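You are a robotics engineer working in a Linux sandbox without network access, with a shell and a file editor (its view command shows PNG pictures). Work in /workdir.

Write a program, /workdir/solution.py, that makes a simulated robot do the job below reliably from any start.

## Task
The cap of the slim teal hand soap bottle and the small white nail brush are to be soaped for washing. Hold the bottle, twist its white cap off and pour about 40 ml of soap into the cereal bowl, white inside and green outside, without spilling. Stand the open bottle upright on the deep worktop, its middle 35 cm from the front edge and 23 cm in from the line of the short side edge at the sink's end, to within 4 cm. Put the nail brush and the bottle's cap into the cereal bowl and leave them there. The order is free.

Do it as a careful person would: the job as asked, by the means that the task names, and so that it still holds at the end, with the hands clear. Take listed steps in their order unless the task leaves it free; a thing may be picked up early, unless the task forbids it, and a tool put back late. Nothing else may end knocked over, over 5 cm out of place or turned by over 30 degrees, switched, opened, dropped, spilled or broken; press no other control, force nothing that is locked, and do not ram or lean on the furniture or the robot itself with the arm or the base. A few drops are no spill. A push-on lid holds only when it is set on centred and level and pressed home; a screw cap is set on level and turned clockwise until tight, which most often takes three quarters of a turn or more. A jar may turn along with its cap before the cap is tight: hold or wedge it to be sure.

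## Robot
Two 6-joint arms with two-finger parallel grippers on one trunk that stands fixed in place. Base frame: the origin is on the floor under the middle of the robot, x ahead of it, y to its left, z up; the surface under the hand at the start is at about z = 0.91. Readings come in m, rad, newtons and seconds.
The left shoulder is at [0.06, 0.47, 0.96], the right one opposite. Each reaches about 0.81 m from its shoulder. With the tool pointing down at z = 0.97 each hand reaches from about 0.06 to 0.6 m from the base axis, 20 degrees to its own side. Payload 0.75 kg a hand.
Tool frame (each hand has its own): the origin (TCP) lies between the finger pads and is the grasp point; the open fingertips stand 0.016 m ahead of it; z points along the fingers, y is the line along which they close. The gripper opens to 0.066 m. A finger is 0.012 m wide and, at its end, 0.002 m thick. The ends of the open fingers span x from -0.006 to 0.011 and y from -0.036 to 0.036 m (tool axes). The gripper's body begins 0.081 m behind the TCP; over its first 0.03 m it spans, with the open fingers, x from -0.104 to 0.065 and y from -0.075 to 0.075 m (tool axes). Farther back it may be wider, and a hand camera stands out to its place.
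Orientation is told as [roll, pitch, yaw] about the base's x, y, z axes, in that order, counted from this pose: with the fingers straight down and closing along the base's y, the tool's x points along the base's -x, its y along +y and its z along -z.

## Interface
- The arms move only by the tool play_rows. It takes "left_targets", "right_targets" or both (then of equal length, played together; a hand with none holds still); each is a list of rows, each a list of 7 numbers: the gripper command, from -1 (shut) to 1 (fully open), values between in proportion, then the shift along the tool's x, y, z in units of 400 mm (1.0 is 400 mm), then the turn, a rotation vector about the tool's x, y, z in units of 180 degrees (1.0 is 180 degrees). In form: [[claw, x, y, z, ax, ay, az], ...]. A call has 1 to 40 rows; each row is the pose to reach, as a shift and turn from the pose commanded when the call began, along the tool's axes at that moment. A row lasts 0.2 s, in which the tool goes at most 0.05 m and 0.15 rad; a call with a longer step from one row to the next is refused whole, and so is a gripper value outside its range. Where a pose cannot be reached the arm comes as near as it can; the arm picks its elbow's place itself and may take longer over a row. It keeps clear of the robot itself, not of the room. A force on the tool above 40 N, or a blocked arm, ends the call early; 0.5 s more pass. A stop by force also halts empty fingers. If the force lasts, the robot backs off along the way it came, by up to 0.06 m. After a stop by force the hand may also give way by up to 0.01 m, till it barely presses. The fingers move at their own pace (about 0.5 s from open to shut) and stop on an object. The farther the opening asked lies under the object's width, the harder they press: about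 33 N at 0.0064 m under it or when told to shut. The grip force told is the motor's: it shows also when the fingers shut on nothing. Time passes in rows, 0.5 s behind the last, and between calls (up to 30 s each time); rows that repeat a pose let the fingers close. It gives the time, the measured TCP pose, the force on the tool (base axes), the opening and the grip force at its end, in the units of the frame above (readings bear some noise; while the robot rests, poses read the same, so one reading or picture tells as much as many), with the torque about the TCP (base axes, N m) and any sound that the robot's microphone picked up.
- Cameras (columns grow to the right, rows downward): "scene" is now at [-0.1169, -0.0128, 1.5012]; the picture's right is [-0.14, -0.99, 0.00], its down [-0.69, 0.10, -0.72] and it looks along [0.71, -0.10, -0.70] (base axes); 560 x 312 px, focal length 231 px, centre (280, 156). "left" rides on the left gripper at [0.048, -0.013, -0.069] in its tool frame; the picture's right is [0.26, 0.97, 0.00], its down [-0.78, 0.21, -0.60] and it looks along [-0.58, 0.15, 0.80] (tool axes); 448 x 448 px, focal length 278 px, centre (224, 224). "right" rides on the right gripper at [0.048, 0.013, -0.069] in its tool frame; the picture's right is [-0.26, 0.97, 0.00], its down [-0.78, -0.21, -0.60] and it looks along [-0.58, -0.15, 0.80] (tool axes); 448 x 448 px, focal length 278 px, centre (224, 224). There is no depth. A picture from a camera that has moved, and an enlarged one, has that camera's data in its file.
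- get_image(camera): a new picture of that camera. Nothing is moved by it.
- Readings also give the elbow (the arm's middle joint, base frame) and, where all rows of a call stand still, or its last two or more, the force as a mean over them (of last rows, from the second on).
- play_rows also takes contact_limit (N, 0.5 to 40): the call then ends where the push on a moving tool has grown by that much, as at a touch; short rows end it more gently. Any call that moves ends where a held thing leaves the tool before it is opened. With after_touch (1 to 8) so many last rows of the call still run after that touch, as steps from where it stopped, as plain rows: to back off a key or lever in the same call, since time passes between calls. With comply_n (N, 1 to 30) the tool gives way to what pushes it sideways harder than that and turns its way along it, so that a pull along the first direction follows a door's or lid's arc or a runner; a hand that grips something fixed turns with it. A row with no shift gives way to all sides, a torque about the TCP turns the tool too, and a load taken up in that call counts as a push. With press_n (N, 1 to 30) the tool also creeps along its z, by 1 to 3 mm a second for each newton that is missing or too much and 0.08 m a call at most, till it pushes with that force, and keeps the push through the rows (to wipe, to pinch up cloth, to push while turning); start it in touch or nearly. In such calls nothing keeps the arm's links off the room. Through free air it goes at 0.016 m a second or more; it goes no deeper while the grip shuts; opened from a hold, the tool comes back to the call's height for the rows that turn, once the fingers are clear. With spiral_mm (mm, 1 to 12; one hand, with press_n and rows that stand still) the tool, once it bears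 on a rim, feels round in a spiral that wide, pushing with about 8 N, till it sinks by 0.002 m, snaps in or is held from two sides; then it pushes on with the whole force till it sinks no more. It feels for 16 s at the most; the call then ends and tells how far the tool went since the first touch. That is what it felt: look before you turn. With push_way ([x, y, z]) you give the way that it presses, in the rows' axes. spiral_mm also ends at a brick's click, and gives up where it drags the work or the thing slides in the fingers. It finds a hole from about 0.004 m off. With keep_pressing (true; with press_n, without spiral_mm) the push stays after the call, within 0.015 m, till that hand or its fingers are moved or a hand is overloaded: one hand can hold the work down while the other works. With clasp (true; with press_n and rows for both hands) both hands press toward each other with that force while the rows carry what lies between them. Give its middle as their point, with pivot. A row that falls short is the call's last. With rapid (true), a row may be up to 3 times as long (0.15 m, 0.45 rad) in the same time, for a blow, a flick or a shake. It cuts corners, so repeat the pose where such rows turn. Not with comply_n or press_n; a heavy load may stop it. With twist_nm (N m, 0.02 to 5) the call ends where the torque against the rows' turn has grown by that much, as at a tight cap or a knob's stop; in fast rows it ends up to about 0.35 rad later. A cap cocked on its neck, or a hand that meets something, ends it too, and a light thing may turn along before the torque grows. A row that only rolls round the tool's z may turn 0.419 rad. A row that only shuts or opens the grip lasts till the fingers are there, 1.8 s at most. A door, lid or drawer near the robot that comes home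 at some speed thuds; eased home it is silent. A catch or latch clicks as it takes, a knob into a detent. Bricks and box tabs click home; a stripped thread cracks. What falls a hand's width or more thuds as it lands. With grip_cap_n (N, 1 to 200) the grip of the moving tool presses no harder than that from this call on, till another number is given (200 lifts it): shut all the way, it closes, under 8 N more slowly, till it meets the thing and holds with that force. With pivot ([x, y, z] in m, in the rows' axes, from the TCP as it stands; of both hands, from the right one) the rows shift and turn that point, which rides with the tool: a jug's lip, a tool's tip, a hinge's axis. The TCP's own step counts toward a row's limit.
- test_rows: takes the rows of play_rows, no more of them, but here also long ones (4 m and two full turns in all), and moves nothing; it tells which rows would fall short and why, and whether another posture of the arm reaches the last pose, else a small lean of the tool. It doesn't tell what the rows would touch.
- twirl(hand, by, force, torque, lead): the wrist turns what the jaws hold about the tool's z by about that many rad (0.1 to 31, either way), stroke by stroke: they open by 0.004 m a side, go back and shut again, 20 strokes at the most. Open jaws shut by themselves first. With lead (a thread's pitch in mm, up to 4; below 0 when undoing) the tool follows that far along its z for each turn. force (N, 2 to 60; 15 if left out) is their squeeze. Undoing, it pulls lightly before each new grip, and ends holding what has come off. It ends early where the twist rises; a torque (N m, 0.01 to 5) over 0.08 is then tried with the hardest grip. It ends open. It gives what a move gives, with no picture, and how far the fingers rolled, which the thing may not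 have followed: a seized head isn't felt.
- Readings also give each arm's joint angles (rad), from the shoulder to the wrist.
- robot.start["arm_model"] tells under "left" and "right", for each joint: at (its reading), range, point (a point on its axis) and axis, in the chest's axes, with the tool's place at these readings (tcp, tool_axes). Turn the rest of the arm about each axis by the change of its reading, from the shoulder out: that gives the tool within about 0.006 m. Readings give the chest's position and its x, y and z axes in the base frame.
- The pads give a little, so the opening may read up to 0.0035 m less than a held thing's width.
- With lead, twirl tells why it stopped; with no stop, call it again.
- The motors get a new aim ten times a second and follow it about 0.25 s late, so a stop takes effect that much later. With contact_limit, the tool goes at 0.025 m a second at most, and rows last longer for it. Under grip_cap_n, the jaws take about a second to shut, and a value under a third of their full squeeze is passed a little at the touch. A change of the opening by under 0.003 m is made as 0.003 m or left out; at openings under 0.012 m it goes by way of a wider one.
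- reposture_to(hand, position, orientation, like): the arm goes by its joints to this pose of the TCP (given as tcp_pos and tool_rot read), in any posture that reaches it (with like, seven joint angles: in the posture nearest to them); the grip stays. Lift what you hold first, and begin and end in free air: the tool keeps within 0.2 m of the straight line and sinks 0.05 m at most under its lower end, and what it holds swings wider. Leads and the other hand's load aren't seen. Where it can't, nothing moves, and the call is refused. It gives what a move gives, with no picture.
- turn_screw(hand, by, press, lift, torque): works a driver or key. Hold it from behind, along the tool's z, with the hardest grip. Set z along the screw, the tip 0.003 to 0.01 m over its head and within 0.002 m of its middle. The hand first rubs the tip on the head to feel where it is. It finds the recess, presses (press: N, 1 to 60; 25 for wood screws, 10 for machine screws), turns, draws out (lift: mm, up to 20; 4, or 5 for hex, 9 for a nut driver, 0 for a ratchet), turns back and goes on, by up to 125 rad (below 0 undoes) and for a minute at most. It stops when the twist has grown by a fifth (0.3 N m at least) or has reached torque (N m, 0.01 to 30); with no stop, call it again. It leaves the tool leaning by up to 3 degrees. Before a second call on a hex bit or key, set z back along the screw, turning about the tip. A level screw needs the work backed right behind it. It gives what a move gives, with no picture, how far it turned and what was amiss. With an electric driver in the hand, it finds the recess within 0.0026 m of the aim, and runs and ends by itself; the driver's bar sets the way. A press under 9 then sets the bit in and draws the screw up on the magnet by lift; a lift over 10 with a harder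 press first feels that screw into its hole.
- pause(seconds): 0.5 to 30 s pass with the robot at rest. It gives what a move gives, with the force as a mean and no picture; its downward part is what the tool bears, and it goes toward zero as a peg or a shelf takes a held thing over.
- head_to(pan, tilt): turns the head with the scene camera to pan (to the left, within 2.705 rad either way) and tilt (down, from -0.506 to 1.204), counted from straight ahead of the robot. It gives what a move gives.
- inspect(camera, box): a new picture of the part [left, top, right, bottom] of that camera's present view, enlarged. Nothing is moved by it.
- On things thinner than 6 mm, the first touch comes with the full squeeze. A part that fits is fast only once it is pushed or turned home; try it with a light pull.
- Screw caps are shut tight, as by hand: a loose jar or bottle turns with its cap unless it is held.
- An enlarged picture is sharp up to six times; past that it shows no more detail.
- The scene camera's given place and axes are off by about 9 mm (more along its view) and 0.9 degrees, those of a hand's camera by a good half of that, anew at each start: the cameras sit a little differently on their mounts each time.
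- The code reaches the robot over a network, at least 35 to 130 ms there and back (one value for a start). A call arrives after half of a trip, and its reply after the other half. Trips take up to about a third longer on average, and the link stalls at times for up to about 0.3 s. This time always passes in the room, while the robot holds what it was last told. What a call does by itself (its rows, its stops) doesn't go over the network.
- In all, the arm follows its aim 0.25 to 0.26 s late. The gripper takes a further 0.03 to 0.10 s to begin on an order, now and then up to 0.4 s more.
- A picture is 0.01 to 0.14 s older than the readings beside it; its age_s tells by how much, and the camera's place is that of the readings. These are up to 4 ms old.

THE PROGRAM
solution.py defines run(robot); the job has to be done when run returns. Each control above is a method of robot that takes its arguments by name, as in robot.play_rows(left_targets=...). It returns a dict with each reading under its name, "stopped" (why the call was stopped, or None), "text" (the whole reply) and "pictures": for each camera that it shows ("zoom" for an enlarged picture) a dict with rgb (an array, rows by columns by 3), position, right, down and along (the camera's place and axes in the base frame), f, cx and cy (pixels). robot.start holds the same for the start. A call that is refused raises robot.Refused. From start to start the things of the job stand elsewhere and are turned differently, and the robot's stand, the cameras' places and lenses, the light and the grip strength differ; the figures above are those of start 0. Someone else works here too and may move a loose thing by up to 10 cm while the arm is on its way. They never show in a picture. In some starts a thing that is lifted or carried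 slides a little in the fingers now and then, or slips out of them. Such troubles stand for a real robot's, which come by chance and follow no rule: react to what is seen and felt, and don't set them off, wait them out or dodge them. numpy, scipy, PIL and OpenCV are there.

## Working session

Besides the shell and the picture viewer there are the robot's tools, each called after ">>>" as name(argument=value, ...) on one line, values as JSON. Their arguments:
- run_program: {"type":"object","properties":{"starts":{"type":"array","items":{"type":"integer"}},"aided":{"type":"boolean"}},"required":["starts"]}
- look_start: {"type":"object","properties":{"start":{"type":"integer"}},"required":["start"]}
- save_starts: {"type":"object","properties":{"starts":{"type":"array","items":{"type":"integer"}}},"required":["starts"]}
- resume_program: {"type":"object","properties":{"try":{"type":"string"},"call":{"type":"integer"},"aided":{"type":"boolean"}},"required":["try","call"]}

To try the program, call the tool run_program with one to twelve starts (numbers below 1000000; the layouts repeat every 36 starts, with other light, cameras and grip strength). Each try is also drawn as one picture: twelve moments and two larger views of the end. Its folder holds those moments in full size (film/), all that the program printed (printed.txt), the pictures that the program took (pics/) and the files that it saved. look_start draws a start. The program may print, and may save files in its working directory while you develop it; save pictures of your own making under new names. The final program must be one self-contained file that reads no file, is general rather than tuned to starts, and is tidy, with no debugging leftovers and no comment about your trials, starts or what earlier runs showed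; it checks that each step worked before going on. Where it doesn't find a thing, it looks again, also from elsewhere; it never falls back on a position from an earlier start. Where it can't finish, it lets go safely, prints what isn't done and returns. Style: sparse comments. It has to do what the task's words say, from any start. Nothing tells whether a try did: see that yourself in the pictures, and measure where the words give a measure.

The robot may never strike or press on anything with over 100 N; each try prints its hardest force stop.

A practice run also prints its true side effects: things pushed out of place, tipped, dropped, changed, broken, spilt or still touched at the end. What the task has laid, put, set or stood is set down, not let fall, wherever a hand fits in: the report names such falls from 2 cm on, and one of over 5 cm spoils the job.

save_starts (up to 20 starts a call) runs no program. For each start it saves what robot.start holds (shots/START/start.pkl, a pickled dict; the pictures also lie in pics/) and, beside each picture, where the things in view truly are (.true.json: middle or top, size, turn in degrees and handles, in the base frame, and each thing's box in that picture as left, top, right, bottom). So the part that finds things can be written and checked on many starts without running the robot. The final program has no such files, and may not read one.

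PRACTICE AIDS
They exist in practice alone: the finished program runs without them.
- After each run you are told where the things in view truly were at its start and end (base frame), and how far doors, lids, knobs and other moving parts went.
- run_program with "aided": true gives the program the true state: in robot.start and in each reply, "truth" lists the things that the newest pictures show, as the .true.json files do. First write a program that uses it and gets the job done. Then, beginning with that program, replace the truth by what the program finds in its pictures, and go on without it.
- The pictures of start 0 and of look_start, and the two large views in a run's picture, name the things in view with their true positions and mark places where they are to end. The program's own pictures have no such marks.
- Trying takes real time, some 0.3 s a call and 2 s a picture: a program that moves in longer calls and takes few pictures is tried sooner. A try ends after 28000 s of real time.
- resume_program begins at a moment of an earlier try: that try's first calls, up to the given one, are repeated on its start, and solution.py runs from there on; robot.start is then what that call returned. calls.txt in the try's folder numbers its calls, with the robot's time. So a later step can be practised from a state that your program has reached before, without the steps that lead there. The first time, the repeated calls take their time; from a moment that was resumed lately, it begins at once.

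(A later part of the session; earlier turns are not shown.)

View /workdir/v/a.png

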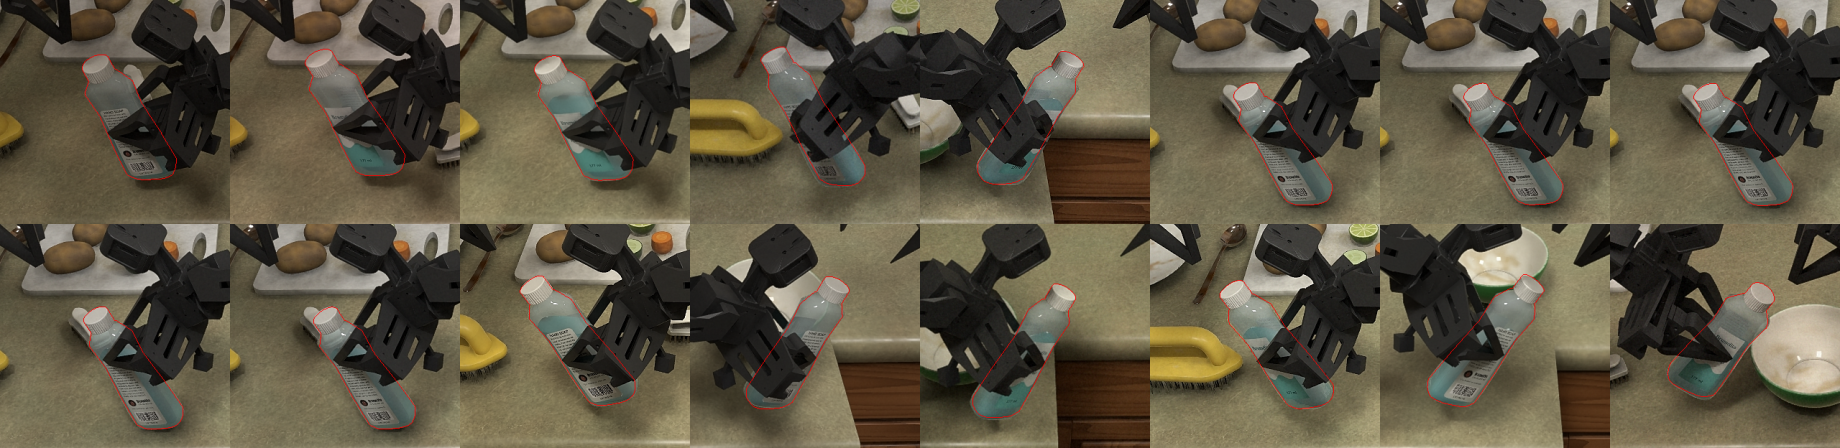

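```bash
cd /workdir; ls; wc -l src/*; cat build.sh
```

```text
__pycache__
build.sh
cal9.pkl
dev.py
e2.py
e3.py
e4.py
e5.py
e6.py
e7.py
held22.pkl
lay.py
layouts.pkl
lg.py
lst.py
lst2.py
mont.py
off.pkl
old
pics
runs
sc.pkl
shots
solution.py
src
start0
t1.py
t10.py
t11.py
t12.py
t13.py
t14.py
t15.py
t16.py
t17.py
t18.py
t19.py
t2.py
t20.py
t21.py
t22.py
t23.py
t24.py
t25.py
t26.py
t27.py
t28.py
t29.py
t3.py
t30.py
t31.py
t4.py
t5.py
t6.py
t7.py
t8.py
t9.py
v
  194 src/a_kin.py
  148 src/b_arm.py
  195 src/c_cam.py
   38 src/d_cal.py
  126 src/e_things.py
  182 src/f_find.py
  170 src/g_room.py
  201 src/h_plan.py
  516 src/i_job.py
  129 src/x_dev.py
 1899 total
#!/bin/bash
cd /workdir; cat src/[a-i]_*.py > solution.py; [ "$1" = final ] || cat src/x_dev.py >> solution.py; python3 -m py_compile solution.py && wc -l solution.py
```

```bash
cd /workdir; cat src/a_kin.py src/b_arm.py src/c_cam.py
```

```text
"""Uncaps the hand soap, pours 40 ml into the bowl, stands the bottle and lays cap and brush in the soap.

Lengths are in metres and angles in radians, in the robot's base frame unless told otherwise.
"""
import heapq
from collections import Counter, namedtuple
from itertools import product

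import cv2
import numpy as np
from scipy import ndimage
from scipy.optimize import least_squares, minimize
from scipy.spatial.distance import cdist
from scipy.spatial.transform import Rotation

TABLE = 0.91
GOAL_FROM_CORNER = np.array([0.35, 0.23, 0.0])
DOSE_ML = 40.0

X, Y, UP = np.eye(3)
DEGREE = np.pi / 180
HANDS = ("left", "right")
OTHER = {"left": "right", "right": "left"}
SIDE = {"left": 1.0, "right": -1.0}


class Trouble(Exception):
    """A step didn't work and has to be thought over."""


# ---------------------------------------------------------------- geometry

def unit(v):
    return np.asarray(v, float) / (np.linalg.norm(v) + 1e-12)


def span(a, b):
    """Level distance between two points."""
    return float(np.hypot(a[0] - b[0], a[1] - b[1]))


def turn_vector(v):
    v = np.array(v, float)
    return cv2.Rodrigues(v)[0] if v.ndim == 1 else Rotation.from_rotvec(v).as_matrix()


def turn(axis, angle):
    return turn_vector(np.multiply.outer(angle, axis))


def rot_vector(R):
    return Rotation.from_matrix(np.array(R)).as_rotvec()


def heading(angle):
    return np.array([np.cos(angle), np.sin(angle), 0.0])


def bearing(v):
    return float(np.arctan2(v[1], v[0]))


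def wrap(angle, period=2 * np.pi):
    return (angle + period / 2) % period - period / 2


def ramp(x, low, high):
    return np.clip((x - low) / (high - low), 0, 1)


class Pose:
    """A place and axes, or an array of them."""

    def __init__(self, p, R=np.eye(3)):
        self.p, self.R = np.asarray(p, float), np.asarray(R, float)

    def __mul__(self, other):
        return Pose(self.p + (self.R @ other.p[..., None])[..., 0], self.R @ other.R)

    def __getitem__(self, k):
        return Pose(self.p[k], self.R[k])

    def inv(self):
        return Pose(-(self.p[..., None, :] @ self.R)[..., 0, :], np.swapaxes(self.R, -1, -2))

    def apply(self, points):
        points = np.asarray(points, float)
        if points.ndim == 1:
            return self.p + self.R @ points
        return points @ np.swapaxes(self.R, -1, -2) + self.p[..., None, :]

    def shifted(self, d):
        return Pose(self.p + d, self.R)

    def backed(self, d):
        return self.shifted(-d * self.R[..., 2])

    def turned(self, R, about):
        return Pose(about + R @ (self.p - about), R @ self.R)

    def yaw(self):
        return bearing(self.R[:, 0])


def standing(x, y, yaw=0.0, lift=0.0):
    x, y, yaw, lift = np.broadcast_arrays(x, y, yaw, lift)
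    return Pose(np.stack([x, y, TABLE + lift], -1), turn(UP, yaw))


def choices(*ranges):
    """Every combination of the ranges, as one array for each."""
    return np.array(list(product(*ranges))).T


def through(poses, step=0.02, angle=0.08, pivot=np.zeros(3)):
    """Even steps from the first pose through the others, with the pivot going straight."""
    places, axes = [poses[0].p[None]], [poses[0].R[None]]
    for a, b in zip(poses, poses[1:]):
        w = rot_vector(b.R @ a.R.T)
        n = int(np.ceil(max(np.linalg.norm(b.p - a.p) / step, np.linalg.norm(w) / angle, 1e-6)))
        share = np.arange(1, n + 1)[:, None] / n
        R = turn_vector(share * w) @ a.R
        places.append((1 - share) * a.apply(pivot) + share * b.apply(pivot) - R @ pivot)
        axes.append(R)
    return Pose(np.vstack(places), np.vstack(axes))


# ---------------------------------------------------------------- arm kinematics

TOOL_DOWN = np.diag([-1.0, 1.0, -1.0])
SHOULDER = {h: np.array([0.06, 0.47 * SIDE[h], 0.96]) for h in HANDS}
UPPER_ARM, FOREARM, ELBOW_OFFSET = 0.3059, 0.30, 0.1961
WRIST = np.array([0.0, 0.0, -0.1998])
JOINT_LOW = np.array([-3.054, -1.815, 0.035, -3.054, -1.833, -3.054])
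JOINT_HIGH = np.array([3.054, 1.222, 3.107, 3.054, 2.199, 3.054])
FULL_OPENING = 0.066
FINGERTIP = np.array([0.003, 0.0, 0.016])


def tool_axes(yaw, pitch):
    """Fingers pointing along yaw and pitch below level, closing level."""
    return turn(UP, yaw) @ turn(Y, pitch - np.pi / 2) @ TOOL_DOWN


def arm_points(hand, q):
    """Elbow, wrist and tool pose for six joint angles (or an array of such)."""
    s, q = -SIDE[hand], np.moveaxis(np.asarray(q, float), -1, 0)
    waist = turn(UP, s * q[0])
    elbow = SHOULDER[hand] + (waist @ turn(Y, q[1] + ELBOW_OFFSET))[..., 2] * UPPER_ARM
    fore = waist @ turn(Y, q[1] + q[2])
    wrist = elbow + fore[..., 2] * FOREARM
    R = fore @ turn(UP, s * q[3]) @ turn(Y, q[4]) @ turn(UP, s * q[5])
    return elbow, wrist, Pose(wrist - R @ WRIST, R)


def tool_at(hand, q):
    return arm_points(hand, q)[2]


def solve_arm(hand, pose, bend):
    """Joint angles for poses, with the wrist bent the way of bend's sign; beyond reach the elbow is straight."""
    s, way = -SIDE[hand], 1.0 if bend > 0 else -1.0
    w = np.moveaxis(pose.apply(WRIST) - SHOULDER[hand], -1, 0)
    d = np.linalg.norm(w, axis=0)
    yaw, lean = np.arctan2(w[1], w[0]), np.arctan2(np.hypot(w[0], w[1]), w[2])
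    upper = lean - np.arccos(np.clip((UPPER_ARM ** 2 + d * d - FOREARM ** 2) / (2 * UPPER_ARM * d), -1, 1))
    fore = lean + np.arccos(np.clip((FOREARM ** 2 + d * d - UPPER_ARM ** 2) / (2 * FOREARM * d), -1, 1))
    M = turn(Y, -fore) @ turn(UP, -yaw) @ pose.R
    return np.stack([s * yaw, upper - ELBOW_OFFSET, fore - upper + ELBOW_OFFSET,
                     s * np.arctan2(way * M[..., 1, 2], way * M[..., 0, 2]),
                     way * np.arccos(np.clip(M[..., 2, 2], -1, 1)),
                     s * np.arctan2(way * M[..., 2, 1], -way * M[..., 2, 0])], -1)


def joint_margin(q):
    """How far joint angles keep from their stops, a stretched elbow and a straight wrist."""
    stops = np.minimum(q - JOINT_LOW, JOINT_HIGH - q).min(-1)
    return np.minimum(stops, np.minimum(q[..., 2] - ELBOW_OFFSET - 0.1, np.abs(q[..., 4]) - 0.05))


def track(hand, poses, bend, margin=0.1):
    """Joint angles along an array of poses; None where the arm can't follow them smoothly."""
    q = solve_arm(hand, poses, bend)
    if joint_margin(q).min() < margin or (len(q) > 1 and np.abs(np.diff(q, axis=0)).max() > 0.45):
        return None
    return q


def joint_line(a, b, step):
    """Joint angles from a to b, easing in and out and skipping the wrist's straight position."""
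    t = np.linspace(0, 1, int(np.max(np.abs(b - a) * [1, 1, 1, 0.6, 0.6, 0.6]) / step) + 3)[:, None]
    q = a + (b - a) * (0.3 * t + 0.7 * t * t * (3 - 2 * t))
    q[1:, 4] = np.copysign(np.maximum(np.abs(q[1:, 4]), 0.18), q[1:, 4])
    return q


# ---------------------------------------------------------------- moving

JOINT_FRICTION = np.array([0.003, 0.0145, 0.0075, 0.004, 0.004, 0.004])


def joint_sag(q):
    return np.array([0, 0.012 + 0.018 * np.sin(q[1] + ELBOW_OFFSET), 0.012, 0, 0.001, 0])


class Arm:
    """One arm: where it is, where it is meant to be, and the lead that its soft joints need."""

    def __init__(self, hand, state):
        self.hand, self.state = hand, state
        self.zero = np.zeros(6)
        self.grip = 1.0
        self.way_out = []
        self.resume_from_reading()

    def resume_from_reading(self):
        self.command, self.aim = self.reading(), self.joints()
        self.lean, self.trim = np.zeros(6), np.zeros(6)
        self.in_step = False

    def reading(self):
        R = Rotation.from_euler("xyz", self.state[self.hand + "_tool_rot"]).as_matrix()
        return Pose(self.state[self.hand + "_tcp_pos"], R @ TOOL_DOWN)

    def joints(self):
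        return np.delete(np.array(self.state[self.hand + "_joint angles"], float), 2) + self.zero

    def error(self):
        """Takes poses as the motors read them to where they truly are."""
        q = self.joints()
        return tool_at(self.hand, q) * tool_at(self.hand, q - self.zero).inv()

    def pose(self):
        return self.error() * self.reading()

    def aimed(self):
        return tool_at(self.hand, self.aim)

    def width(self):
        return self.state[self.hand + "_width"]

    def opening(self):
        return (self.grip + 1) / 2 * FULL_OPENING

    def led(self, q):
        motor = q - self.zero - joint_sag(q) + JOINT_FRICTION * self.lean + self.trim
        return tool_at(self.hand, np.clip(motor, JOINT_LOW + 0.005, JOINT_HIGH - 0.005))

    def commands(self, joint_path):
        out = [self.command]
        for q in joint_path:
            self.lean = np.clip(self.lean + (q - self.aim) / 0.002, -1, 1)
            self.trim *= np.exp(-np.abs(q - self.aim) / 0.3)
            self.aim = np.array(q)
            out.append(self.led(q))
        return through(out, 0.048, 0.144)[1:]

    def rows(self, poses):
        steps = self.command.inv() * poses
        return np.column_stack([np.full(len(steps.p), self.grip), steps.p / 0.4, rot_vector(steps.R) / np.pi]).tolist()


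class Body:
    """The robot's controls, in true base coordinates."""

    def __init__(self, robot):
        self.robot = robot
        self.state = dict(robot.start)
        self.arms = {h: Arm(h, self.state) for h in HANDS}

    def call(self, control, **arguments):
        try:
            reply = getattr(self.robot, control)(**arguments)
        except self.robot.Refused as refusal:
            raise Trouble(f"{control} was refused: {refusal}") from refusal
        self.state.update(reply)
        return reply

    def check(self, hand, reply):
        why = reply["stopped"] or ("out of reach" if "out of reach" in reply["text"] else None)
        if why:
            self.arms[hand].resume_from_reading()
            raise Trouble(f"the {hand} arm stopped short ({why})")

    def play(self, hand, joint_path):
        arm = self.arms[hand]
        poses = arm.commands(joint_path)
        for i in range(0, len(poses.p), 40):
            part = poses[i:i + 40]
            self.check(hand, self.call("play_rows", **{hand + "_targets": arm.rows(part)}))
            arm.command = part[-1]

    def move(self, hand, *poses, step=0.012, angle=0.08, pivot=np.zeros(3)):
        arm = self.arms[hand]
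        path = track(hand, through([arm.aimed(), *poses], step, angle, pivot), arm.aim[4], 0.0)
        if path is None:
            raise Trouble(f"the {hand} arm can't follow its path")
        self.play(hand, path[1:])

    def reposture(self, hand, q):
        """Goes joint by joint, which also brings the commanded pose in step with the robot's."""
        arm = self.arms[hand]
        arm.lean, arm.trim = ramp(q - arm.aim, -0.01, 0.01) * 2 - 1, np.zeros(6)
        pose = arm.led(q)
        reply = self.call("reposture_to", hand=hand, position=pose.p.tolist(),
                          orientation=Rotation.from_matrix(pose.R @ TOOL_DOWN).as_euler("xyz").tolist(),
                          like=np.insert(q - arm.zero, 2, 0.0).tolist())
        arm.command, arm.aim, arm.in_step = pose, np.array(q), True
        self.check(hand, reply)

    def follow(self, hand, stops, step):
        """Goes through postures; rows can't take the wrist through its straight position, reposture can."""
        arm = self.arms[hand]
        path = np.vstack([joint_line(a, b, step)[1:] for a, b in zip([arm.aim, *stops], stops)])
        for part in np.split(path, np.flatnonzero(np.diff(np.sign(path[:, 4]))) + 1):
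            if not arm.in_step or arm.aim[4] * part[0, 4] < 0:
                self.reposture(hand, part[0])
            self.play(hand, part)

    def settle(self, hand, tolerance=0.0015, tries=3):
        """Takes up what lag is left, joint by joint."""
        arm = self.arms[hand]
        for _ in range(tries):
            now, goal = arm.pose(), arm.aimed()
            if np.linalg.norm(goal.p - now.p) < tolerance and np.linalg.norm(rot_vector(goal.R @ now.R.T)) < 0.012:
                return
            lag = wrap(arm.aim - solve_arm(hand, now, arm.aim[4]))
            lag[np.abs(lag) < 0.0012] = 0
            arm.trim = np.clip(arm.trim + lag * np.where(lag * arm.lean > 0, 0.9, 0.5), -0.04, 0.04)
            arm.lean = np.where(lag == 0, arm.lean, np.sign(lag))
            self.play(hand, [arm.aim])

    def hold_still(self, hand):
        """Takes off the lead for friction, so that a jolt doesn't make the arm creep on."""
        self.arms[hand].lean = np.zeros(6)
        self.play(hand, [self.arms[hand].aim])

    def set_grip(self, hand, width):
        arm = self.arms[hand]
        arm.grip = float(np.clip(2 * width / FULL_OPENING - 1, -1, 1))
        self.call("play_rows", **{hand + "_targets": [[arm.grip, 0, 0, 0, 0, 0, 0]] * 2})
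        return arm.width()


# ---------------------------------------------------------------- pictures

ENOUGH_SEEN = 0.55


def blur(image, sigma):
    return cv2.GaussianBlur(np.asarray(image, np.float32), (0, 0), sigma)


def sample(image, uv, border=cv2.BORDER_REPLICATE):
    uv = np.asarray(uv, np.float32)
    flat = uv.reshape(-1, 2)
    n = len(flat)
    block = np.resize(np.clip(flat, -9999, 9999), (n // 1024 + 1, 1024, 2))
    out = cv2.remap(image, block, None, cv2.INTER_LINEAR, borderMode=border)
    return out.reshape(-1, *image.shape[2:])[:n].reshape(uv.shape[:-1] + image.shape[2:])


def simplex_search(cost, start, steps, calls=400):
    start, steps = np.asarray(start, float), np.asarray(steps, float)
    corners = np.vstack([np.zeros(len(start)), np.eye(len(start))])
    fit = minimize(lambda x: cost(start + x * steps), corners[0], method="Nelder-Mead",
                   options={"initial_simplex": corners, "xatol": 0.02, "fatol": 1e9, "maxfev": calls})
    return start + fit.x * steps


class View:
    """A picture and the pose of its camera (axes: right, down, along)."""

    def __init__(self, picture):
        self.rgb = np.asarray(picture["rgb"], np.float32)
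        self.f = float(picture["f"])
        self.centre = np.array([picture["cx"], picture["cy"]], float) - 0.5
        U, _, Vt = np.linalg.svd(np.array([picture["right"], picture["down"], picture["along"]], float).T)
        self.pose = Pose(picture["position"], U @ Vt)
        self.size = np.array(self.rgb.shape[1::-1])

    def grade(self, tint):
        """Colour classes, from 0 to 1, judged against the worktop's own colour."""
        c = np.log(blur(self.rgb, 0.7) + 4) - np.log(np.float32(tint) + 4)
        self.light, self.red, self.blue = c[..., 1], c[..., 0] - c[..., 1], c[..., 2] - c[..., 1]
        self.lit = ramp(self.light, -1.1, -0.7)
        self.pale = ramp(self.blue, 0.02, 0.15) * self.lit
        self.teal = ramp(-self.red, 0.09, 0.33) * self.pale
        self.white = self.pale * ramp(self.light + self.red, -0.7, 0.2) * (1 - self.teal)
        self.cool = ramp(self.blue - self.red, 0.08, 0.5) * self.lit
        self.bare = ramp(np.abs(self.blue), 0.11, 0.05) * ramp(np.abs(self.red), 0.18, 0.1) * self.lit
        dark = (self.light < -1.15) | (self.light < -0.55) & (self.blue > 0.05) & (np.abs(self.red) < 0.2)
        blobs = ndimage.label(cv2.morphologyEx(np.uint8(dark), cv2.MORPH_OPEN, np.ones((5, 5))))[0]
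        robot = np.isin(blobs, np.concatenate([blobs[0], blobs[-1], blobs[:, 0], blobs[:, -1]])) & (blobs > 0)
        self.clear = 1 - cv2.erode(cv2.dilate(np.float32(robot), np.ones((11, 11))), np.ones((7, 7)))
        self.hues = np.dstack([self.light / 0.6, self.red / 0.4, self.blue / 0.25])
        return self

    def project(self, points):
        c = (np.asarray(points, float) - self.pose.p) @ self.pose.R
        return self.centre + self.f * c[..., :2] / np.maximum(c[..., 2:], 1e-3)

    def rays(self, pixels):
        d = (np.asarray(pixels, float) - self.centre) / self.f
        return np.concatenate([d, np.ones_like(d[..., :1])], -1) @ self.pose.R.T

    def on_level(self, pixels, z):
        d = self.rays(pixels)
        return self.pose.p + d * (z - self.pose.p[2]) / np.minimum(d[..., 2:], -1e-3)

    def shows(self, points, margin=0):
        uv = self.project(points)
        return np.all((uv >= margin) & (uv <= self.size - 1 - margin), -1)

    def pixels_per_metre(self, point):
        return self.f / max((point - self.pose.p) @ self.pose.R[:, 2], 0.02)

    def read(self, image, points):
        return sample(image, self.project(points), cv2.BORDER_CONSTANT)

    def mask(self, parts):
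        """The pixels that convex parts cover."""
        out = np.zeros(self.rgb.shape[:2], np.uint8)
        for part in parts:
            hull = cv2.convexHull(np.float32(np.clip(self.project(part), -2000, 2000)))
            cv2.fillConvexPoly(out, np.int32(hull * 16), 255, cv2.LINE_8, 4)
        return out

    def outline(self, parts, spacing):
        """Points on the silhouette of convex parts, as weights of their corners, and outward normals."""
        corners = np.vstack(parts)
        uv = self.project(corners)
        rows, normals, first = [], [], 0
        for part in parts:
            loop = first + cv2.convexHull(np.float32(uv[first:first + len(part)]), returnPoints=False).ravel()
            weights, normal = spread(uv, np.append(loop, loop[0]), spacing)
            rows.append(weights)
            normals.append(normal)
            first += len(part)
        rows, normals = np.vstack(rows), np.vstack(normals)
        outer = sample(self.mask(parts), rows @ uv + 2.5 * normals) < 128
        return rows[outer], normals[outer]


def spread(uv, chain, spacing):
    step = np.diff(uv[chain], axis=0)
    length = np.linalg.norm(step, axis=1) + 1e-9
    run = np.append(0, np.cumsum(length))
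    n = int(np.clip(run[-1] / spacing, 6, 200))
    at = (np.arange(n) + 0.5) * run[-1] / n
    k = np.searchsorted(run, at) - 1
    share = (at - run[k]) / length[k]
    weights = np.zeros((n, len(uv)))
    weights[np.arange(n), chain[k]] += 1 - share
    weights[np.arange(n), chain[k + 1]] += share
    return weights, np.stack([step[k, 1], -step[k, 0]], 1) / length[k, None]


def snap(view, evidence, model, start, slack, reaches, clear=None, outline=None):
    """Fits model(x), a list of convex parts, to where the evidence falls off or, if it has channels, changes.

    Returns x and the share of the outline, as far as it is in the clear, that lies on such an edge.
    """
    start, slack = np.asarray(start, float), np.asarray(slack, float)
    x, share = start.copy(), 0.0
    for reach in reaches:
        parts = model(x)
        weights, normal = (outline or view.outline)(parts, 3.0)
        uv = weights @ view.project(np.vstack(parts))
        seen = np.all((uv > 2) & (uv < view.size - 3), 1)
        if clear is not None:
            seen &= np.minimum(sample(clear, uv + 2 * normal), sample(clear, uv - 2 * normal)) > 0.5
        if seen.sum() < 6:
            return x, 0.0
        weights, normal, uv = weights[seen], normal[seen], uv[seen]
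        t = np.arange(-reach - 1.5, reach + 1.6, 0.5)
        profile = sample(evidence, uv[:, None] + t[:, None] * normal[:, None])
        fall, t = profile[:, :-6] - profile[:, 6:], t[3:-3]
        if fall.ndim == 3:
            fall = 0.6 * np.tanh(np.linalg.norm(fall, axis=2) / 0.6)
        best = np.argmax(fall * (1 - 0.4 * (t / reach) ** 2), 1)
        peak = np.maximum(fall[np.arange(len(best)), best], 0)
        near = np.maximum(fall - 0.6 * peak[:, None], 0) * (np.abs(t - t[best][:, None]) <= 2) + 1e-9
        b, strength = (near * t).sum(1) / near.sum(1), ramp(peak, 0.08, 0.35)
        A = np.stack([((weights @ view.project(np.vstack(model(x + d))) - uv) * normal).sum(1) * 100
                      for d in np.diag(slack * 0.01)], 1)
        step = np.zeros(len(x))
        for width in (reach, reach / 2, reach / 3, reach / 3):
            w = 0.3 * strength / (1 + ((b - A @ step) / max(width, 0.8)) ** 2) ** 2
            step = np.linalg.solve(A.T @ (A * w[:, None]) + np.eye(len(x)), A.T @ (w * b) - (x - start) / slack)
        x = x + step * slack
        share = float(np.sum(strength * (np.abs(b - A @ step) < 1.5)) / max(seen.sum(), ENOUGH_SEEN * len(seen)))
    return x, share


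def room_rotation(views, reach):
    """The turn, in base axes, that makes the straight lines in the views plumb, level and square."""
    normals, middles, lengths = [], [], []
    for view in views:
        grey = np.log(blur(view.rgb.mean(2), 0.6) + 12)
        grey = np.clip(128 + 220 * (grey - blur(grey, 12)), 0, 255).astype(np.uint8)
        found = cv2.createLineSegmentDetector().detect(cv2.resize(grey, None, fx=2, fy=2,
                                                                  interpolation=cv2.INTER_CUBIC))[0]
        if found is None:
            continue
        ends = (found.reshape(-1, 2, 2) - 0.5) / 2
        length = np.linalg.norm(ends[:, 0] - ends[:, 1], axis=1)
        rays = view.rays(ends[length > 12])
        normals.append(np.cross(rays[:, 0], rays[:, 1]))
        middles.append(rays.sum(1))
        lengths.append(length[length > 12])
    if not normals:
        return None
    n, m, length = np.vstack(normals), np.vstack(middles), np.concatenate(lengths)
    n /= np.linalg.norm(n, axis=1)[:, None]
    m /= np.linalg.norm(m, axis=1)[:, None]
    noise = 0.0015 + 0.25 / length ** 1.1

    def misfit(w):
        R = turn_vector(w)
        slant = (n @ R.T) / np.sqrt(1.02 - (m @ R.T) ** 2)
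        return np.abs(slant).min(1)

    def cost(w, slack):
        return -np.sum(np.sqrt(length) / (1 + (misfit(w) / (noise + slack)) ** 2))

    steps = np.linspace(-reach, reach, 7)
    starts = sorted(([a, b, c] for a in steps for b in steps for c in steps), key=lambda w: cost(w, reach / 6))
    fits = []
    for w in starts[:4]:
        for slack in (reach / 10, 0.0):
            w = simplex_search(lambda x: cost(x, slack), w, [reach / 10] * 3)
        fits.append(w)
    w = min(fits, key=lambda x: cost(x, 0.0))
    if np.sum(misfit(w) < noise) < 15 or np.abs(w).max() > 1.3 * reach:
        return None
    return turn_vector(w)
```

```bash
cd /workdir; cat src/d_cal.py src/e_things.py src/f_find.py
```

```text
FINGER_EDGE = np.array([[-0.0087, 0.0346, -0.006], [-0.0015, 0.0327, 0.016], [0.0083, 0.0327, 0.016],
                        [0.0083, 0.0342, 0.016], [0.0122, 0.0459, -0.006]])


def fit_mount(views, tool):
    """How far a hand's camera sits from its told place, in its own axes, by the open fingers in its views."""
    greys = [blur(v.rgb.mean(2), 0.7) for v in views]
    dark = np.mean([ramp(g / np.percentile(g, 80), 0.7, 0.2) for g in greys], 0)
    view = views[0]
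    edges = [tool.apply(FINGER_EDGE), tool.apply(FINGER_EDGE[::-1] * [1, -1, 1])]

    def model(x):
        return [(view.pose * Pose(x[:3], turn_vector(x[3:])).inv() * view.pose.inv()).apply(e) for e in edges]

    def outline(parts, spacing):
        pieces = [spread(view.project(np.vstack(parts)), np.arange(5) + k, spacing) for k in (0, 5)]
        return np.vstack([p[0] for p in pieces]), np.vstack([p[1] for p in pieces])

    x, share = snap(view, dark, model, np.zeros(6), [0.005] * 6, (40, 24, 12, 6, 3, 2), outline=outline)
    return x[:3] if share > 0.6 else np.zeros(3)


def fit_joint_zeros(hand, shots):
    """Joint offsets and the camera's turn on its mount, by the room's lines in (joint readings, view) pairs."""
    shots = [(q, view.pose.R, room_rotation([view], 0.16)) for q, view in shots]

    def misfit(x):
        out = [x[:6] / [0.03, 0.01, 0.01, 0.04, 0.03, 0.06], x[6:] / 0.008]
        for q, camera, seen in shots:
            if seen is not None:
                error = tool_at(hand, q + x[:6]).R @ tool_at(hand, q).R.T
                out.append(rot_vector(error @ camera @ turn_vector(x[6:]) @ (seen @ camera).T) / 0.004)
        return np.concatenate(out)

    x = least_squares(misfit, np.zeros(9), loss="soft_l1").x
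    return x[:6], turn_vector(x[6:])


# ---------------------------------------------------------------- the things of the job

def ring(a, b, z, power=2.0, n=24):
    t = np.arange(n) * 2 * np.pi / n
    c, s = np.cos(t), np.sin(t)
    return np.stack([a * np.sign(c) * np.abs(c) ** (2 / power),
                     b * np.sign(s) * np.abs(s) ** (2 / power), np.full(n, z)], 1)


# Half width, half thickness and height of the bottle's sections.
BOTTLE_SECTIONS = [(0.0263, 0.0138, 0.0), (0.0298, 0.017, 0.008), (0.0272, 0.016, 0.05),
                   (0.0226, 0.0134, 0.1), (0.0249, 0.0138, 0.132), (0.0145, 0.0129, 0.146)]
BOTTLE_RINGS = [ring(*section, 3.0) for section in BOTTLE_SECTIONS]
BOTTLE_PARTS = [np.vstack(BOTTLE_RINGS[a:b]) for a, b in ((0, 3), (2, 4), (3, 5), (4, 6))]
BOTTLE_BALLS = [(x, 0, z, 0.016) for x in (-0.013, 0.013) for z in np.linspace(0.016, 0.128, 7)]
BOTTLE_BALLS += [(0, 0, 0.151, 0.015)]
NECK = np.vstack([ring(0.0115, 0.0115, z) for z in (0.146, 0.162)])
LIP = np.array([0.0, 0.0, 0.162])

CAP_RADIUS, CAP_HEIGHT, CAP_SEAT = 0.0135, 0.015, Pose([0, 0, 0.15])
CAP_SHELL = np.vstack([ring(CAP_RADIUS, CAP_RADIUS, z) for z in (0, CAP_HEIGHT)])
CAP_BALLS = [(x, y, 0.0075, 0.0075) for x, y, _ in ring(0.008, 0.008, 0, n=6)]

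BRUSH_BACK = np.vstack([ring(0.036, 0.014, 0.012, 8), ring(0.036, 0.014, 0.019, 8), ring(0.0297, 0.0107, 0.0347, 5)])
BRUSH_BALLS = [(x, 0, z, 0.014) for x in (-0.024, -0.008, 0.008, 0.024) for z in (0.014, 0.024)]

# Radius and height along the inside of the bowl, and the millilitres up to there.
WALL_HEIGHT = np.linspace(0.0107, 0.067, 60)
WALL_RADIUS = np.interp(WALL_HEIGHT, [0.0107, 0.0151, 0.0187, 0.0235, 0.0272, 0.043, 0.058, 0.067],
                        [0.034, 0.0379, 0.0425, 0.049, 0.0522, 0.0635, 0.0705, 0.0732])
WALL_ML = np.append(0, np.cumsum(np.pi * WALL_RADIUS[1:] * WALL_RADIUS[:-1] * np.diff(WALL_HEIGHT))) * 1e6
RIM_RADIUS, RIM_HEIGHT = WALL_RADIUS[-1], WALL_HEIGHT[-1]
RIM = ring(RIM_RADIUS, RIM_RADIUS, RIM_HEIGHT, n=48)

# The tool's pose on a thing before the jaws shut, and the thing's pose in the tool after it.
Grasp = namedtuple("Grasp", "kind tool hold liking")


def grasps(height, pitch, yaws, skews=(0.0,), liking=0.0):
    return [Grasp((height, pitch), Pose(height * UP, tool_axes(yaw + skew, pitch)),
                  Pose(height * UP, tool_axes(yaw, pitch)).inv(), liking - 0.6 * abs(skew))
            for yaw in yaws for skew in skews]


def low_grasps(tips, yaws):
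    """From above, at several slants, with the fingertips so high over the worktop."""
    return [g for slant in (0.0, -0.25, 0.25, -0.5, 0.5, -0.7, 0.7)
            for g in grasps(tips + 0.016 * np.cos(slant) + 0.006 * abs(np.sin(slant)), np.pi / 2 + slant, yaws,
                            liking=-0.25 * abs(slant))]


ENDS, ALL_ROUND, SKEWS = (0.0, np.pi), np.arange(16) * np.pi / 8, (0.0, -0.13, 0.13, -0.26, 0.26)
HALF_TURN = np.arange(12) * np.pi / 12
POURING_GRASPS = grasps(0.083, 0.25, ENDS, SKEWS) + grasps(0.087, 0.33, ENDS, SKEWS, -0.1)
BODY_GRASPS = POURING_GRASPS + grasps(0.1, 0.6, ENDS, SKEWS, -0.15)
LIFTING_GRASPS = BODY_GRASPS + [g for pitch in (0.35, 0.7) for g in grasps(0.158, pitch, ALL_ROUND, liking=-0.5)]


class Thing:
    """A shape for the eyes, balls for the planner, and where it is: standing free or in a hand."""
    balls, grasps, yaws, leans = [], [], [0.0], [0.0]
    opening, back = 0.054, 0.07
    pose = hand = hold = held_by = sunk_at = None

    @property
    def middle(self):
        return np.vstack(self.parts).mean(0)

    def parts_at(self, pose):
        return [pose.apply(part) for part in self.parts]

    def balls_at(self, pose):
        balls = np.array(self.balls, float).reshape(-1, 4)
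        return pose.apply(balls[:, :3]), balls[:, 3]

    def seen_at(self, pose):
        """Takes a new pose, keeping to the old yaw as far as the shape's symmetry allows."""
        old = self.pose.yaw() if self.pose else 0.0
        self.pose = standing(*pose.p[:2], old + (wrap(pose.yaw() - old, np.pi) if len(self.yaws) > 1 else 0.0))

    def evidence(self, view):
        return view.white

    def edges(self, view):
        return self.evidence(view)

    def plausible(self, view, pose):
        return True


class Bottle(Thing):
    name, balls, grasps, yaws = "bottle", BOTTLE_BALLS, LIFTING_GRASPS, HALF_TURN
    parts = BOTTLE_PARTS + [CAP_SEAT.apply(CAP_SHELL)]
    opening, back, radius = FULL_OPENING, 0.085, 0.03
    capped = True

    def lose_cap(self):
        self.capped, self.parts, self.grasps = False, BOTTLE_PARTS + [NECK], BODY_GRASPS

    def evidence(self, view):
        return view.cool if view.close else 0.7 * view.pale + 0.3 * view.cool

    def edges(self, view):
        return view.hues if view.close else self.evidence(view)

    def plausible(self, view, pose):
        return not self.capped or view.read(view.cool, pose.apply(np.linspace(0.005, 0.1, 20)[:, None] * UP)).max() > 0.6


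class Cap(Thing):
    name, parts, balls, radius = "cap", [CAP_SHELL], CAP_BALLS, 0.014
    grasps, leans = low_grasps(0.004, ALL_ROUND), (0.0, -0.3, 0.3)


class Brush(Thing):
    name, parts, balls, radius = "nail brush", [BRUSH_BACK], BRUSH_BALLS, 0.037
    grasps, yaws = low_grasps(0.009, ENDS), HALF_TURN


class Bowl(Thing):
    name, parts, radius = "bowl", [RIM], 0.076

    def evidence(self, view):
        return view.pale


# ---------------------------------------------------------------- finding

# The stretch of worktop, from its corner, that is searched and worked on.
WORK_DEPTH, WORK_WIDTH = 0.46, 0.58
UNSEEN = 0.3


def grid(low, high, step):
    """Points on the worktop's level that cover a rectangle, by rows of x and columns of y."""
    x, y = np.meshgrid(*[np.arange(low[k], high[k] + step / 2, step) for k in (0, 1)], indexing="ij")
    return np.stack([x, y, np.full_like(x, TABLE)], -1)


def best_fit(view, clear, thing, poses, shifts, step):
    """A score and the pose, among these and their shifts, whose silhouette has evidence within and none around."""
    best, middle = (-1.0, poses[0]), poses[0].apply(thing.middle)
    if not view.shows(middle, -view.size[0] / 3):
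        return best
    scale = view.pixels_per_metre(middle)
    layers = blur(np.dstack([(thing.evidence(view) - UNSEEN) * clear, clear]), max(0.4 * step * scale, 0.5))
    for pose in poses:
        parts = thing.parts_at(pose)
        weights, normal = view.outline(parts, 0.008 * scale)
        edge, outward = weights @ np.vstack(parts), normal @ view.pose.R[:, :2].T
        means = [view.read(layers, np.vstack([edge + gap * outward for gap in gaps]) + shifts[:, None]).mean(1)
                 for gaps in ((-0.004, -0.008), (0.005, 0.011))]
        inner, outer = [UNSEEN + mean[:, 0] / np.maximum(mean[:, 1], ENOUGH_SEEN) for mean in means]
        score = (inner - 1.5 * outer) * (0.85 + 0.15 * means[0][:, 1])
        k = np.argmax(score)
        if score[k] > best[0]:
            best = float(score[k]), pose.shifted(shifts[k])
    return best


def search(view, clear, thing, centre, reach, step, yaws):
    """The same for standing poses within reach of a place."""
    shifts = grid([-reach] * 2, [reach] * 2, step).reshape(-1, 3) * [1, 1, 0]
    return best_fit(view, clear, thing, [standing(*centre[:2], yaw) for yaw in yaws], shifts, step)


def fit_held(view, clear, thing, tool):
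    """The pose in the tool of a thing that may have slid between the fingers, and how sure the fit is."""
    def slid(hold, x):
        return Pose([x[0], 0.0, x[1]], turn(Y, x[2])) * hold

    along, out = choices(np.arange(-0.024, 0.061, 0.004), np.arange(-0.028, 0.029, 0.004))
    poses = [tool * slid(thing.hold, [0, 0, angle]) for angle in np.arange(-5, 6) * 0.07]
    score, pose = best_fit(view, clear, thing, poses, np.column_stack([along, 0 * along, out]) @ tool.R.T, 0.004)
    rough, scale = tool.inv() * pose, view.pixels_per_metre(tool.p)
    x, share = snap(view, thing.edges(view), lambda x: thing.parts_at(tool * slid(rough, x)), np.zeros(3),
                    [0.006, 0.006, 0.06], [max(r * scale, 2.0) for r in (0.005, 0.003, 0.002)], clear)
    return slid(rough, x), score * share


def fit_standing(view, thing, *guesses):
    """The standing pose whose outline lies best on the edges in the view, and the share of it that does."""
    scale = view.pixels_per_metre(guesses[0].p + thing.middle)
    reaches = [max(r * scale, 2.0) for r in (0.006, 0.004, 0.002, 0.0015)]
    turns, slack = ((0.0, -0.25, 0.25), 0.2) if len(thing.yaws) > 1 else ((0.0,), 1e-4)
    edges = thing.edges(view)
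    fits = [snap(view, edges, lambda x: thing.parts_at(standing(*x)), [*pose.p[:2], pose.yaw() + t, 0.0],
                 [0.01, 0.01, slack, 0.002], reaches, view.clear) for pose in guesses for t in turns]
    x, share = max(fits, key=lambda fit: fit[1])
    return standing(*x[:3]), share


def worktop_tint(view):
    """The commonest colour on the worktop's level in front of the robot, or None where too little shows."""
    points = grid((0.3, -0.3), (0.65, 0.5), 0.01).reshape(-1, 3)
    colours = np.log(view.read(blur(view.rgb, 1.5), points) + 4)
    colours = colours[view.shows(points, 4) & (colours[:, 1] > np.log(45))]
    if len(colours) < 200:
        return None
    traits = np.column_stack([colours[:, 1] / 0.25, (colours[:, ::2] - colours[:, 1:2]) / 0.05])
    near = cdist(traits[::8], traits) < 1
    return np.exp(np.median(colours[near[near.sum(1).argmax()]], 0)) - 4


def find_corner(view):
    """The worktop's front corner at the sink's end, where it stands out against the wooden fronts, or None."""
    step, rounded_edge = 0.002, 0.023
    points = grid((0.1, -0.7), (0.65, 0.6), step)
    bare, wood = view.read(view.bare, points), view.read(ramp(view.red, 0.15, 0.35), points)

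    def strip(image, x0, x1, y0, y1):
        size = [int(round(d / step)) for d in (x1 - x0, y1 - y0)]
        return ndimage.shift(ndimage.uniform_filter(image, size, mode="constant"),
                             (-(x0 + x1) / 2 / step, -(y0 + y1) / 2 / step), order=1)

    contrast = bare - wood
    front = strip(contrast, 0, 0.016, 0.02, 0.3) - strip(contrast, -0.016, 0, 0.02, 0.3)
    side = strip(contrast, 0.02, 0.17, 0, 0.012) - strip(contrast, 0.02, 0.17, -0.012, 0)
    score = np.sqrt(np.maximum(front, 0) * np.maximum(side, 0)) * ramp(strip(bare, -0.01, 0.12, -0.1, -0.03), 0.6, 0.2)
    k = np.unravel_index(np.argmax(score), score.shape)
    return points[k] + rounded_edge * X if score[k] > 0.6 else None


def soap_in_bowl(view, bowl, hidden):
    """Millilitres by how far the puddle climbs the bowl's wall; None where too little of it shows."""
    opening = cv2.erode(view.mask([bowl.apply(RIM)]), np.ones((5, 5))) > 0
    clear = np.float32(opening & ~hidden) * view.clear
    floor = bowl.apply(np.vstack([ring(r, r, WALL_HEIGHT[0] + 0.002, n=int(r * 2000)) for r in np.arange(1, 11) * 0.003]))
    floor = floor[view.read(clear, floor) > 0.9]
    if len(floor) < 50:
        return None
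    depth = max(np.percentile(view.read(-view.red, floor), 70), 0.45)
    soap = ramp(-view.red / depth, 0.3, 0.7)
    covered = float(view.read(soap, floor).mean())
    if covered < 0.85:
        return 12.0 * covered + float(np.sum(soap * clear > 0.5) > 0.004 * clear.sum())
    ml = np.arange(10.5, 100)
    wall = bowl.apply(np.vstack([ring(r, r, z, n=48) for r, z in zip(np.interp(ml, WALL_ML, WALL_RADIUS),
                                                                   np.interp(ml, WALL_ML, WALL_HEIGHT))]))
    seen = view.read(clear, wall).reshape(len(ml), -1).min(0) > 0.9
    return 10.0 + float(np.median(view.read(soap, wall).reshape(len(ml), -1).sum(0)[seen])) if seen.sum() > 5 else None


class Eyes:
    """The three cameras, with their mounting errors taken out."""

    def __init__(self, body):
        self.body = body
        self.mount = {camera: Pose(np.zeros(3)) for camera in ("scene", *HANDS)}
        self.tint, self.whole = {}, None

    def raw(self, camera):
        return View(self.body.call("get_image", camera=camera)["pictures"][camera])

    def placed(self, camera, view):
        view.pose, view.close = view.pose * self.mount[camera], camera in HANDS
        if view.close:
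            view.pose = self.body.arms[camera].error() * view.pose
        if self.tint.get(camera) is None:
            self.tint[camera] = worktop_tint(view)
        tints = [self.tint[c] for c in (camera, *self.tint) if self.tint[c] is not None]
        if not tints:
            raise Trouble("the worktop isn't in view")
        return view.grade(tints[0])

    def look(self, camera):
        return self.placed(camera, self.raw(camera))

    def face(self, pan, tilt):
        """Turns the head and squares its camera with the room's lines."""
        self.body.call("head_to", pan=pan, tilt=tilt)
        view = self.raw("scene")
        fix = room_rotation([view], 0.04)
        if fix is not None:
            self.mount["scene"] = Pose(self.mount["scene"].p, view.pose.R.T @ fix @ view.pose.R)
        self.whole = self.placed("scene", view)
        return self.whole

    def shift_head(self, d):
        self.mount["scene"] = self.mount["scene"].shifted(self.mount["scene"].R @ self.whole.pose.R.T @ d)
        self.whole.pose = self.whole.pose.shifted(d)

    def zoom(self, point, width):
        """An enlarged picture from the head, about width metres across at the point."""
        size = self.whole.size
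        half = size / 2 * np.clip(width * self.whole.pixels_per_metre(point) / size[0], 1 / 6, 0.99)
        middle = np.clip(self.whole.project(point), half, size - half)
        reply = self.body.call("inspect", camera="scene", box=[*(middle - half).tolist(), *(middle + half).tolist()])
        return self.placed("scene", View(reply["pictures"]["zoom"]))


def fit_cap(view, seat, reach):
    """How far the cap's top is from where that pose puts it, and the share of its edge that shows."""
    disc = seat.apply(ring(CAP_RADIUS - 0.0004, CAP_RADIUS - 0.0004, CAP_HEIGHT))
    top = disc.mean(0)
    scale = view.pixels_per_metre(top)
    hues = blur(view.hues, 0.0004 * scale)
    steps = np.arange(-reach, reach + 1e-4, 0.001)
    across, down, depth = choices(steps, steps, (-0.4 * reach, 0.0, 0.4 * reach))
    shifts = np.column_stack([across, down]) @ view.pose.R[:, :2].T + depth[:, None] * unit(top - view.pose.p)
    core, inner, outer = [view.read(hues, top + size * (disc - top) + shifts[:, None]) for size in (0.4, 0.88, 1.12)]
    edge = np.tanh(np.linalg.norm(inner - outer, axis=2) / 0.3) - np.tanh(np.linalg.norm(inner - core, axis=2) / 0.3)
    neutral = view.read(ramp(view.blue, 0.0, 0.1) * (1 - view.teal) * view.clear, top + 0.7 * (disc - top) + shifts[:, None])
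    score = edge.mean(1) + 0.5 * neutral.mean(1) - 4 * np.linalg.norm(shifts, axis=1)
    return snap(view, 1.5 * view.hues, lambda x: [disc + x], shifts[np.argmax(score)], [0.012] * 3,
                [max(r * scale, 2.0) for r in (0.002, 0.0012, 0.001)])
```

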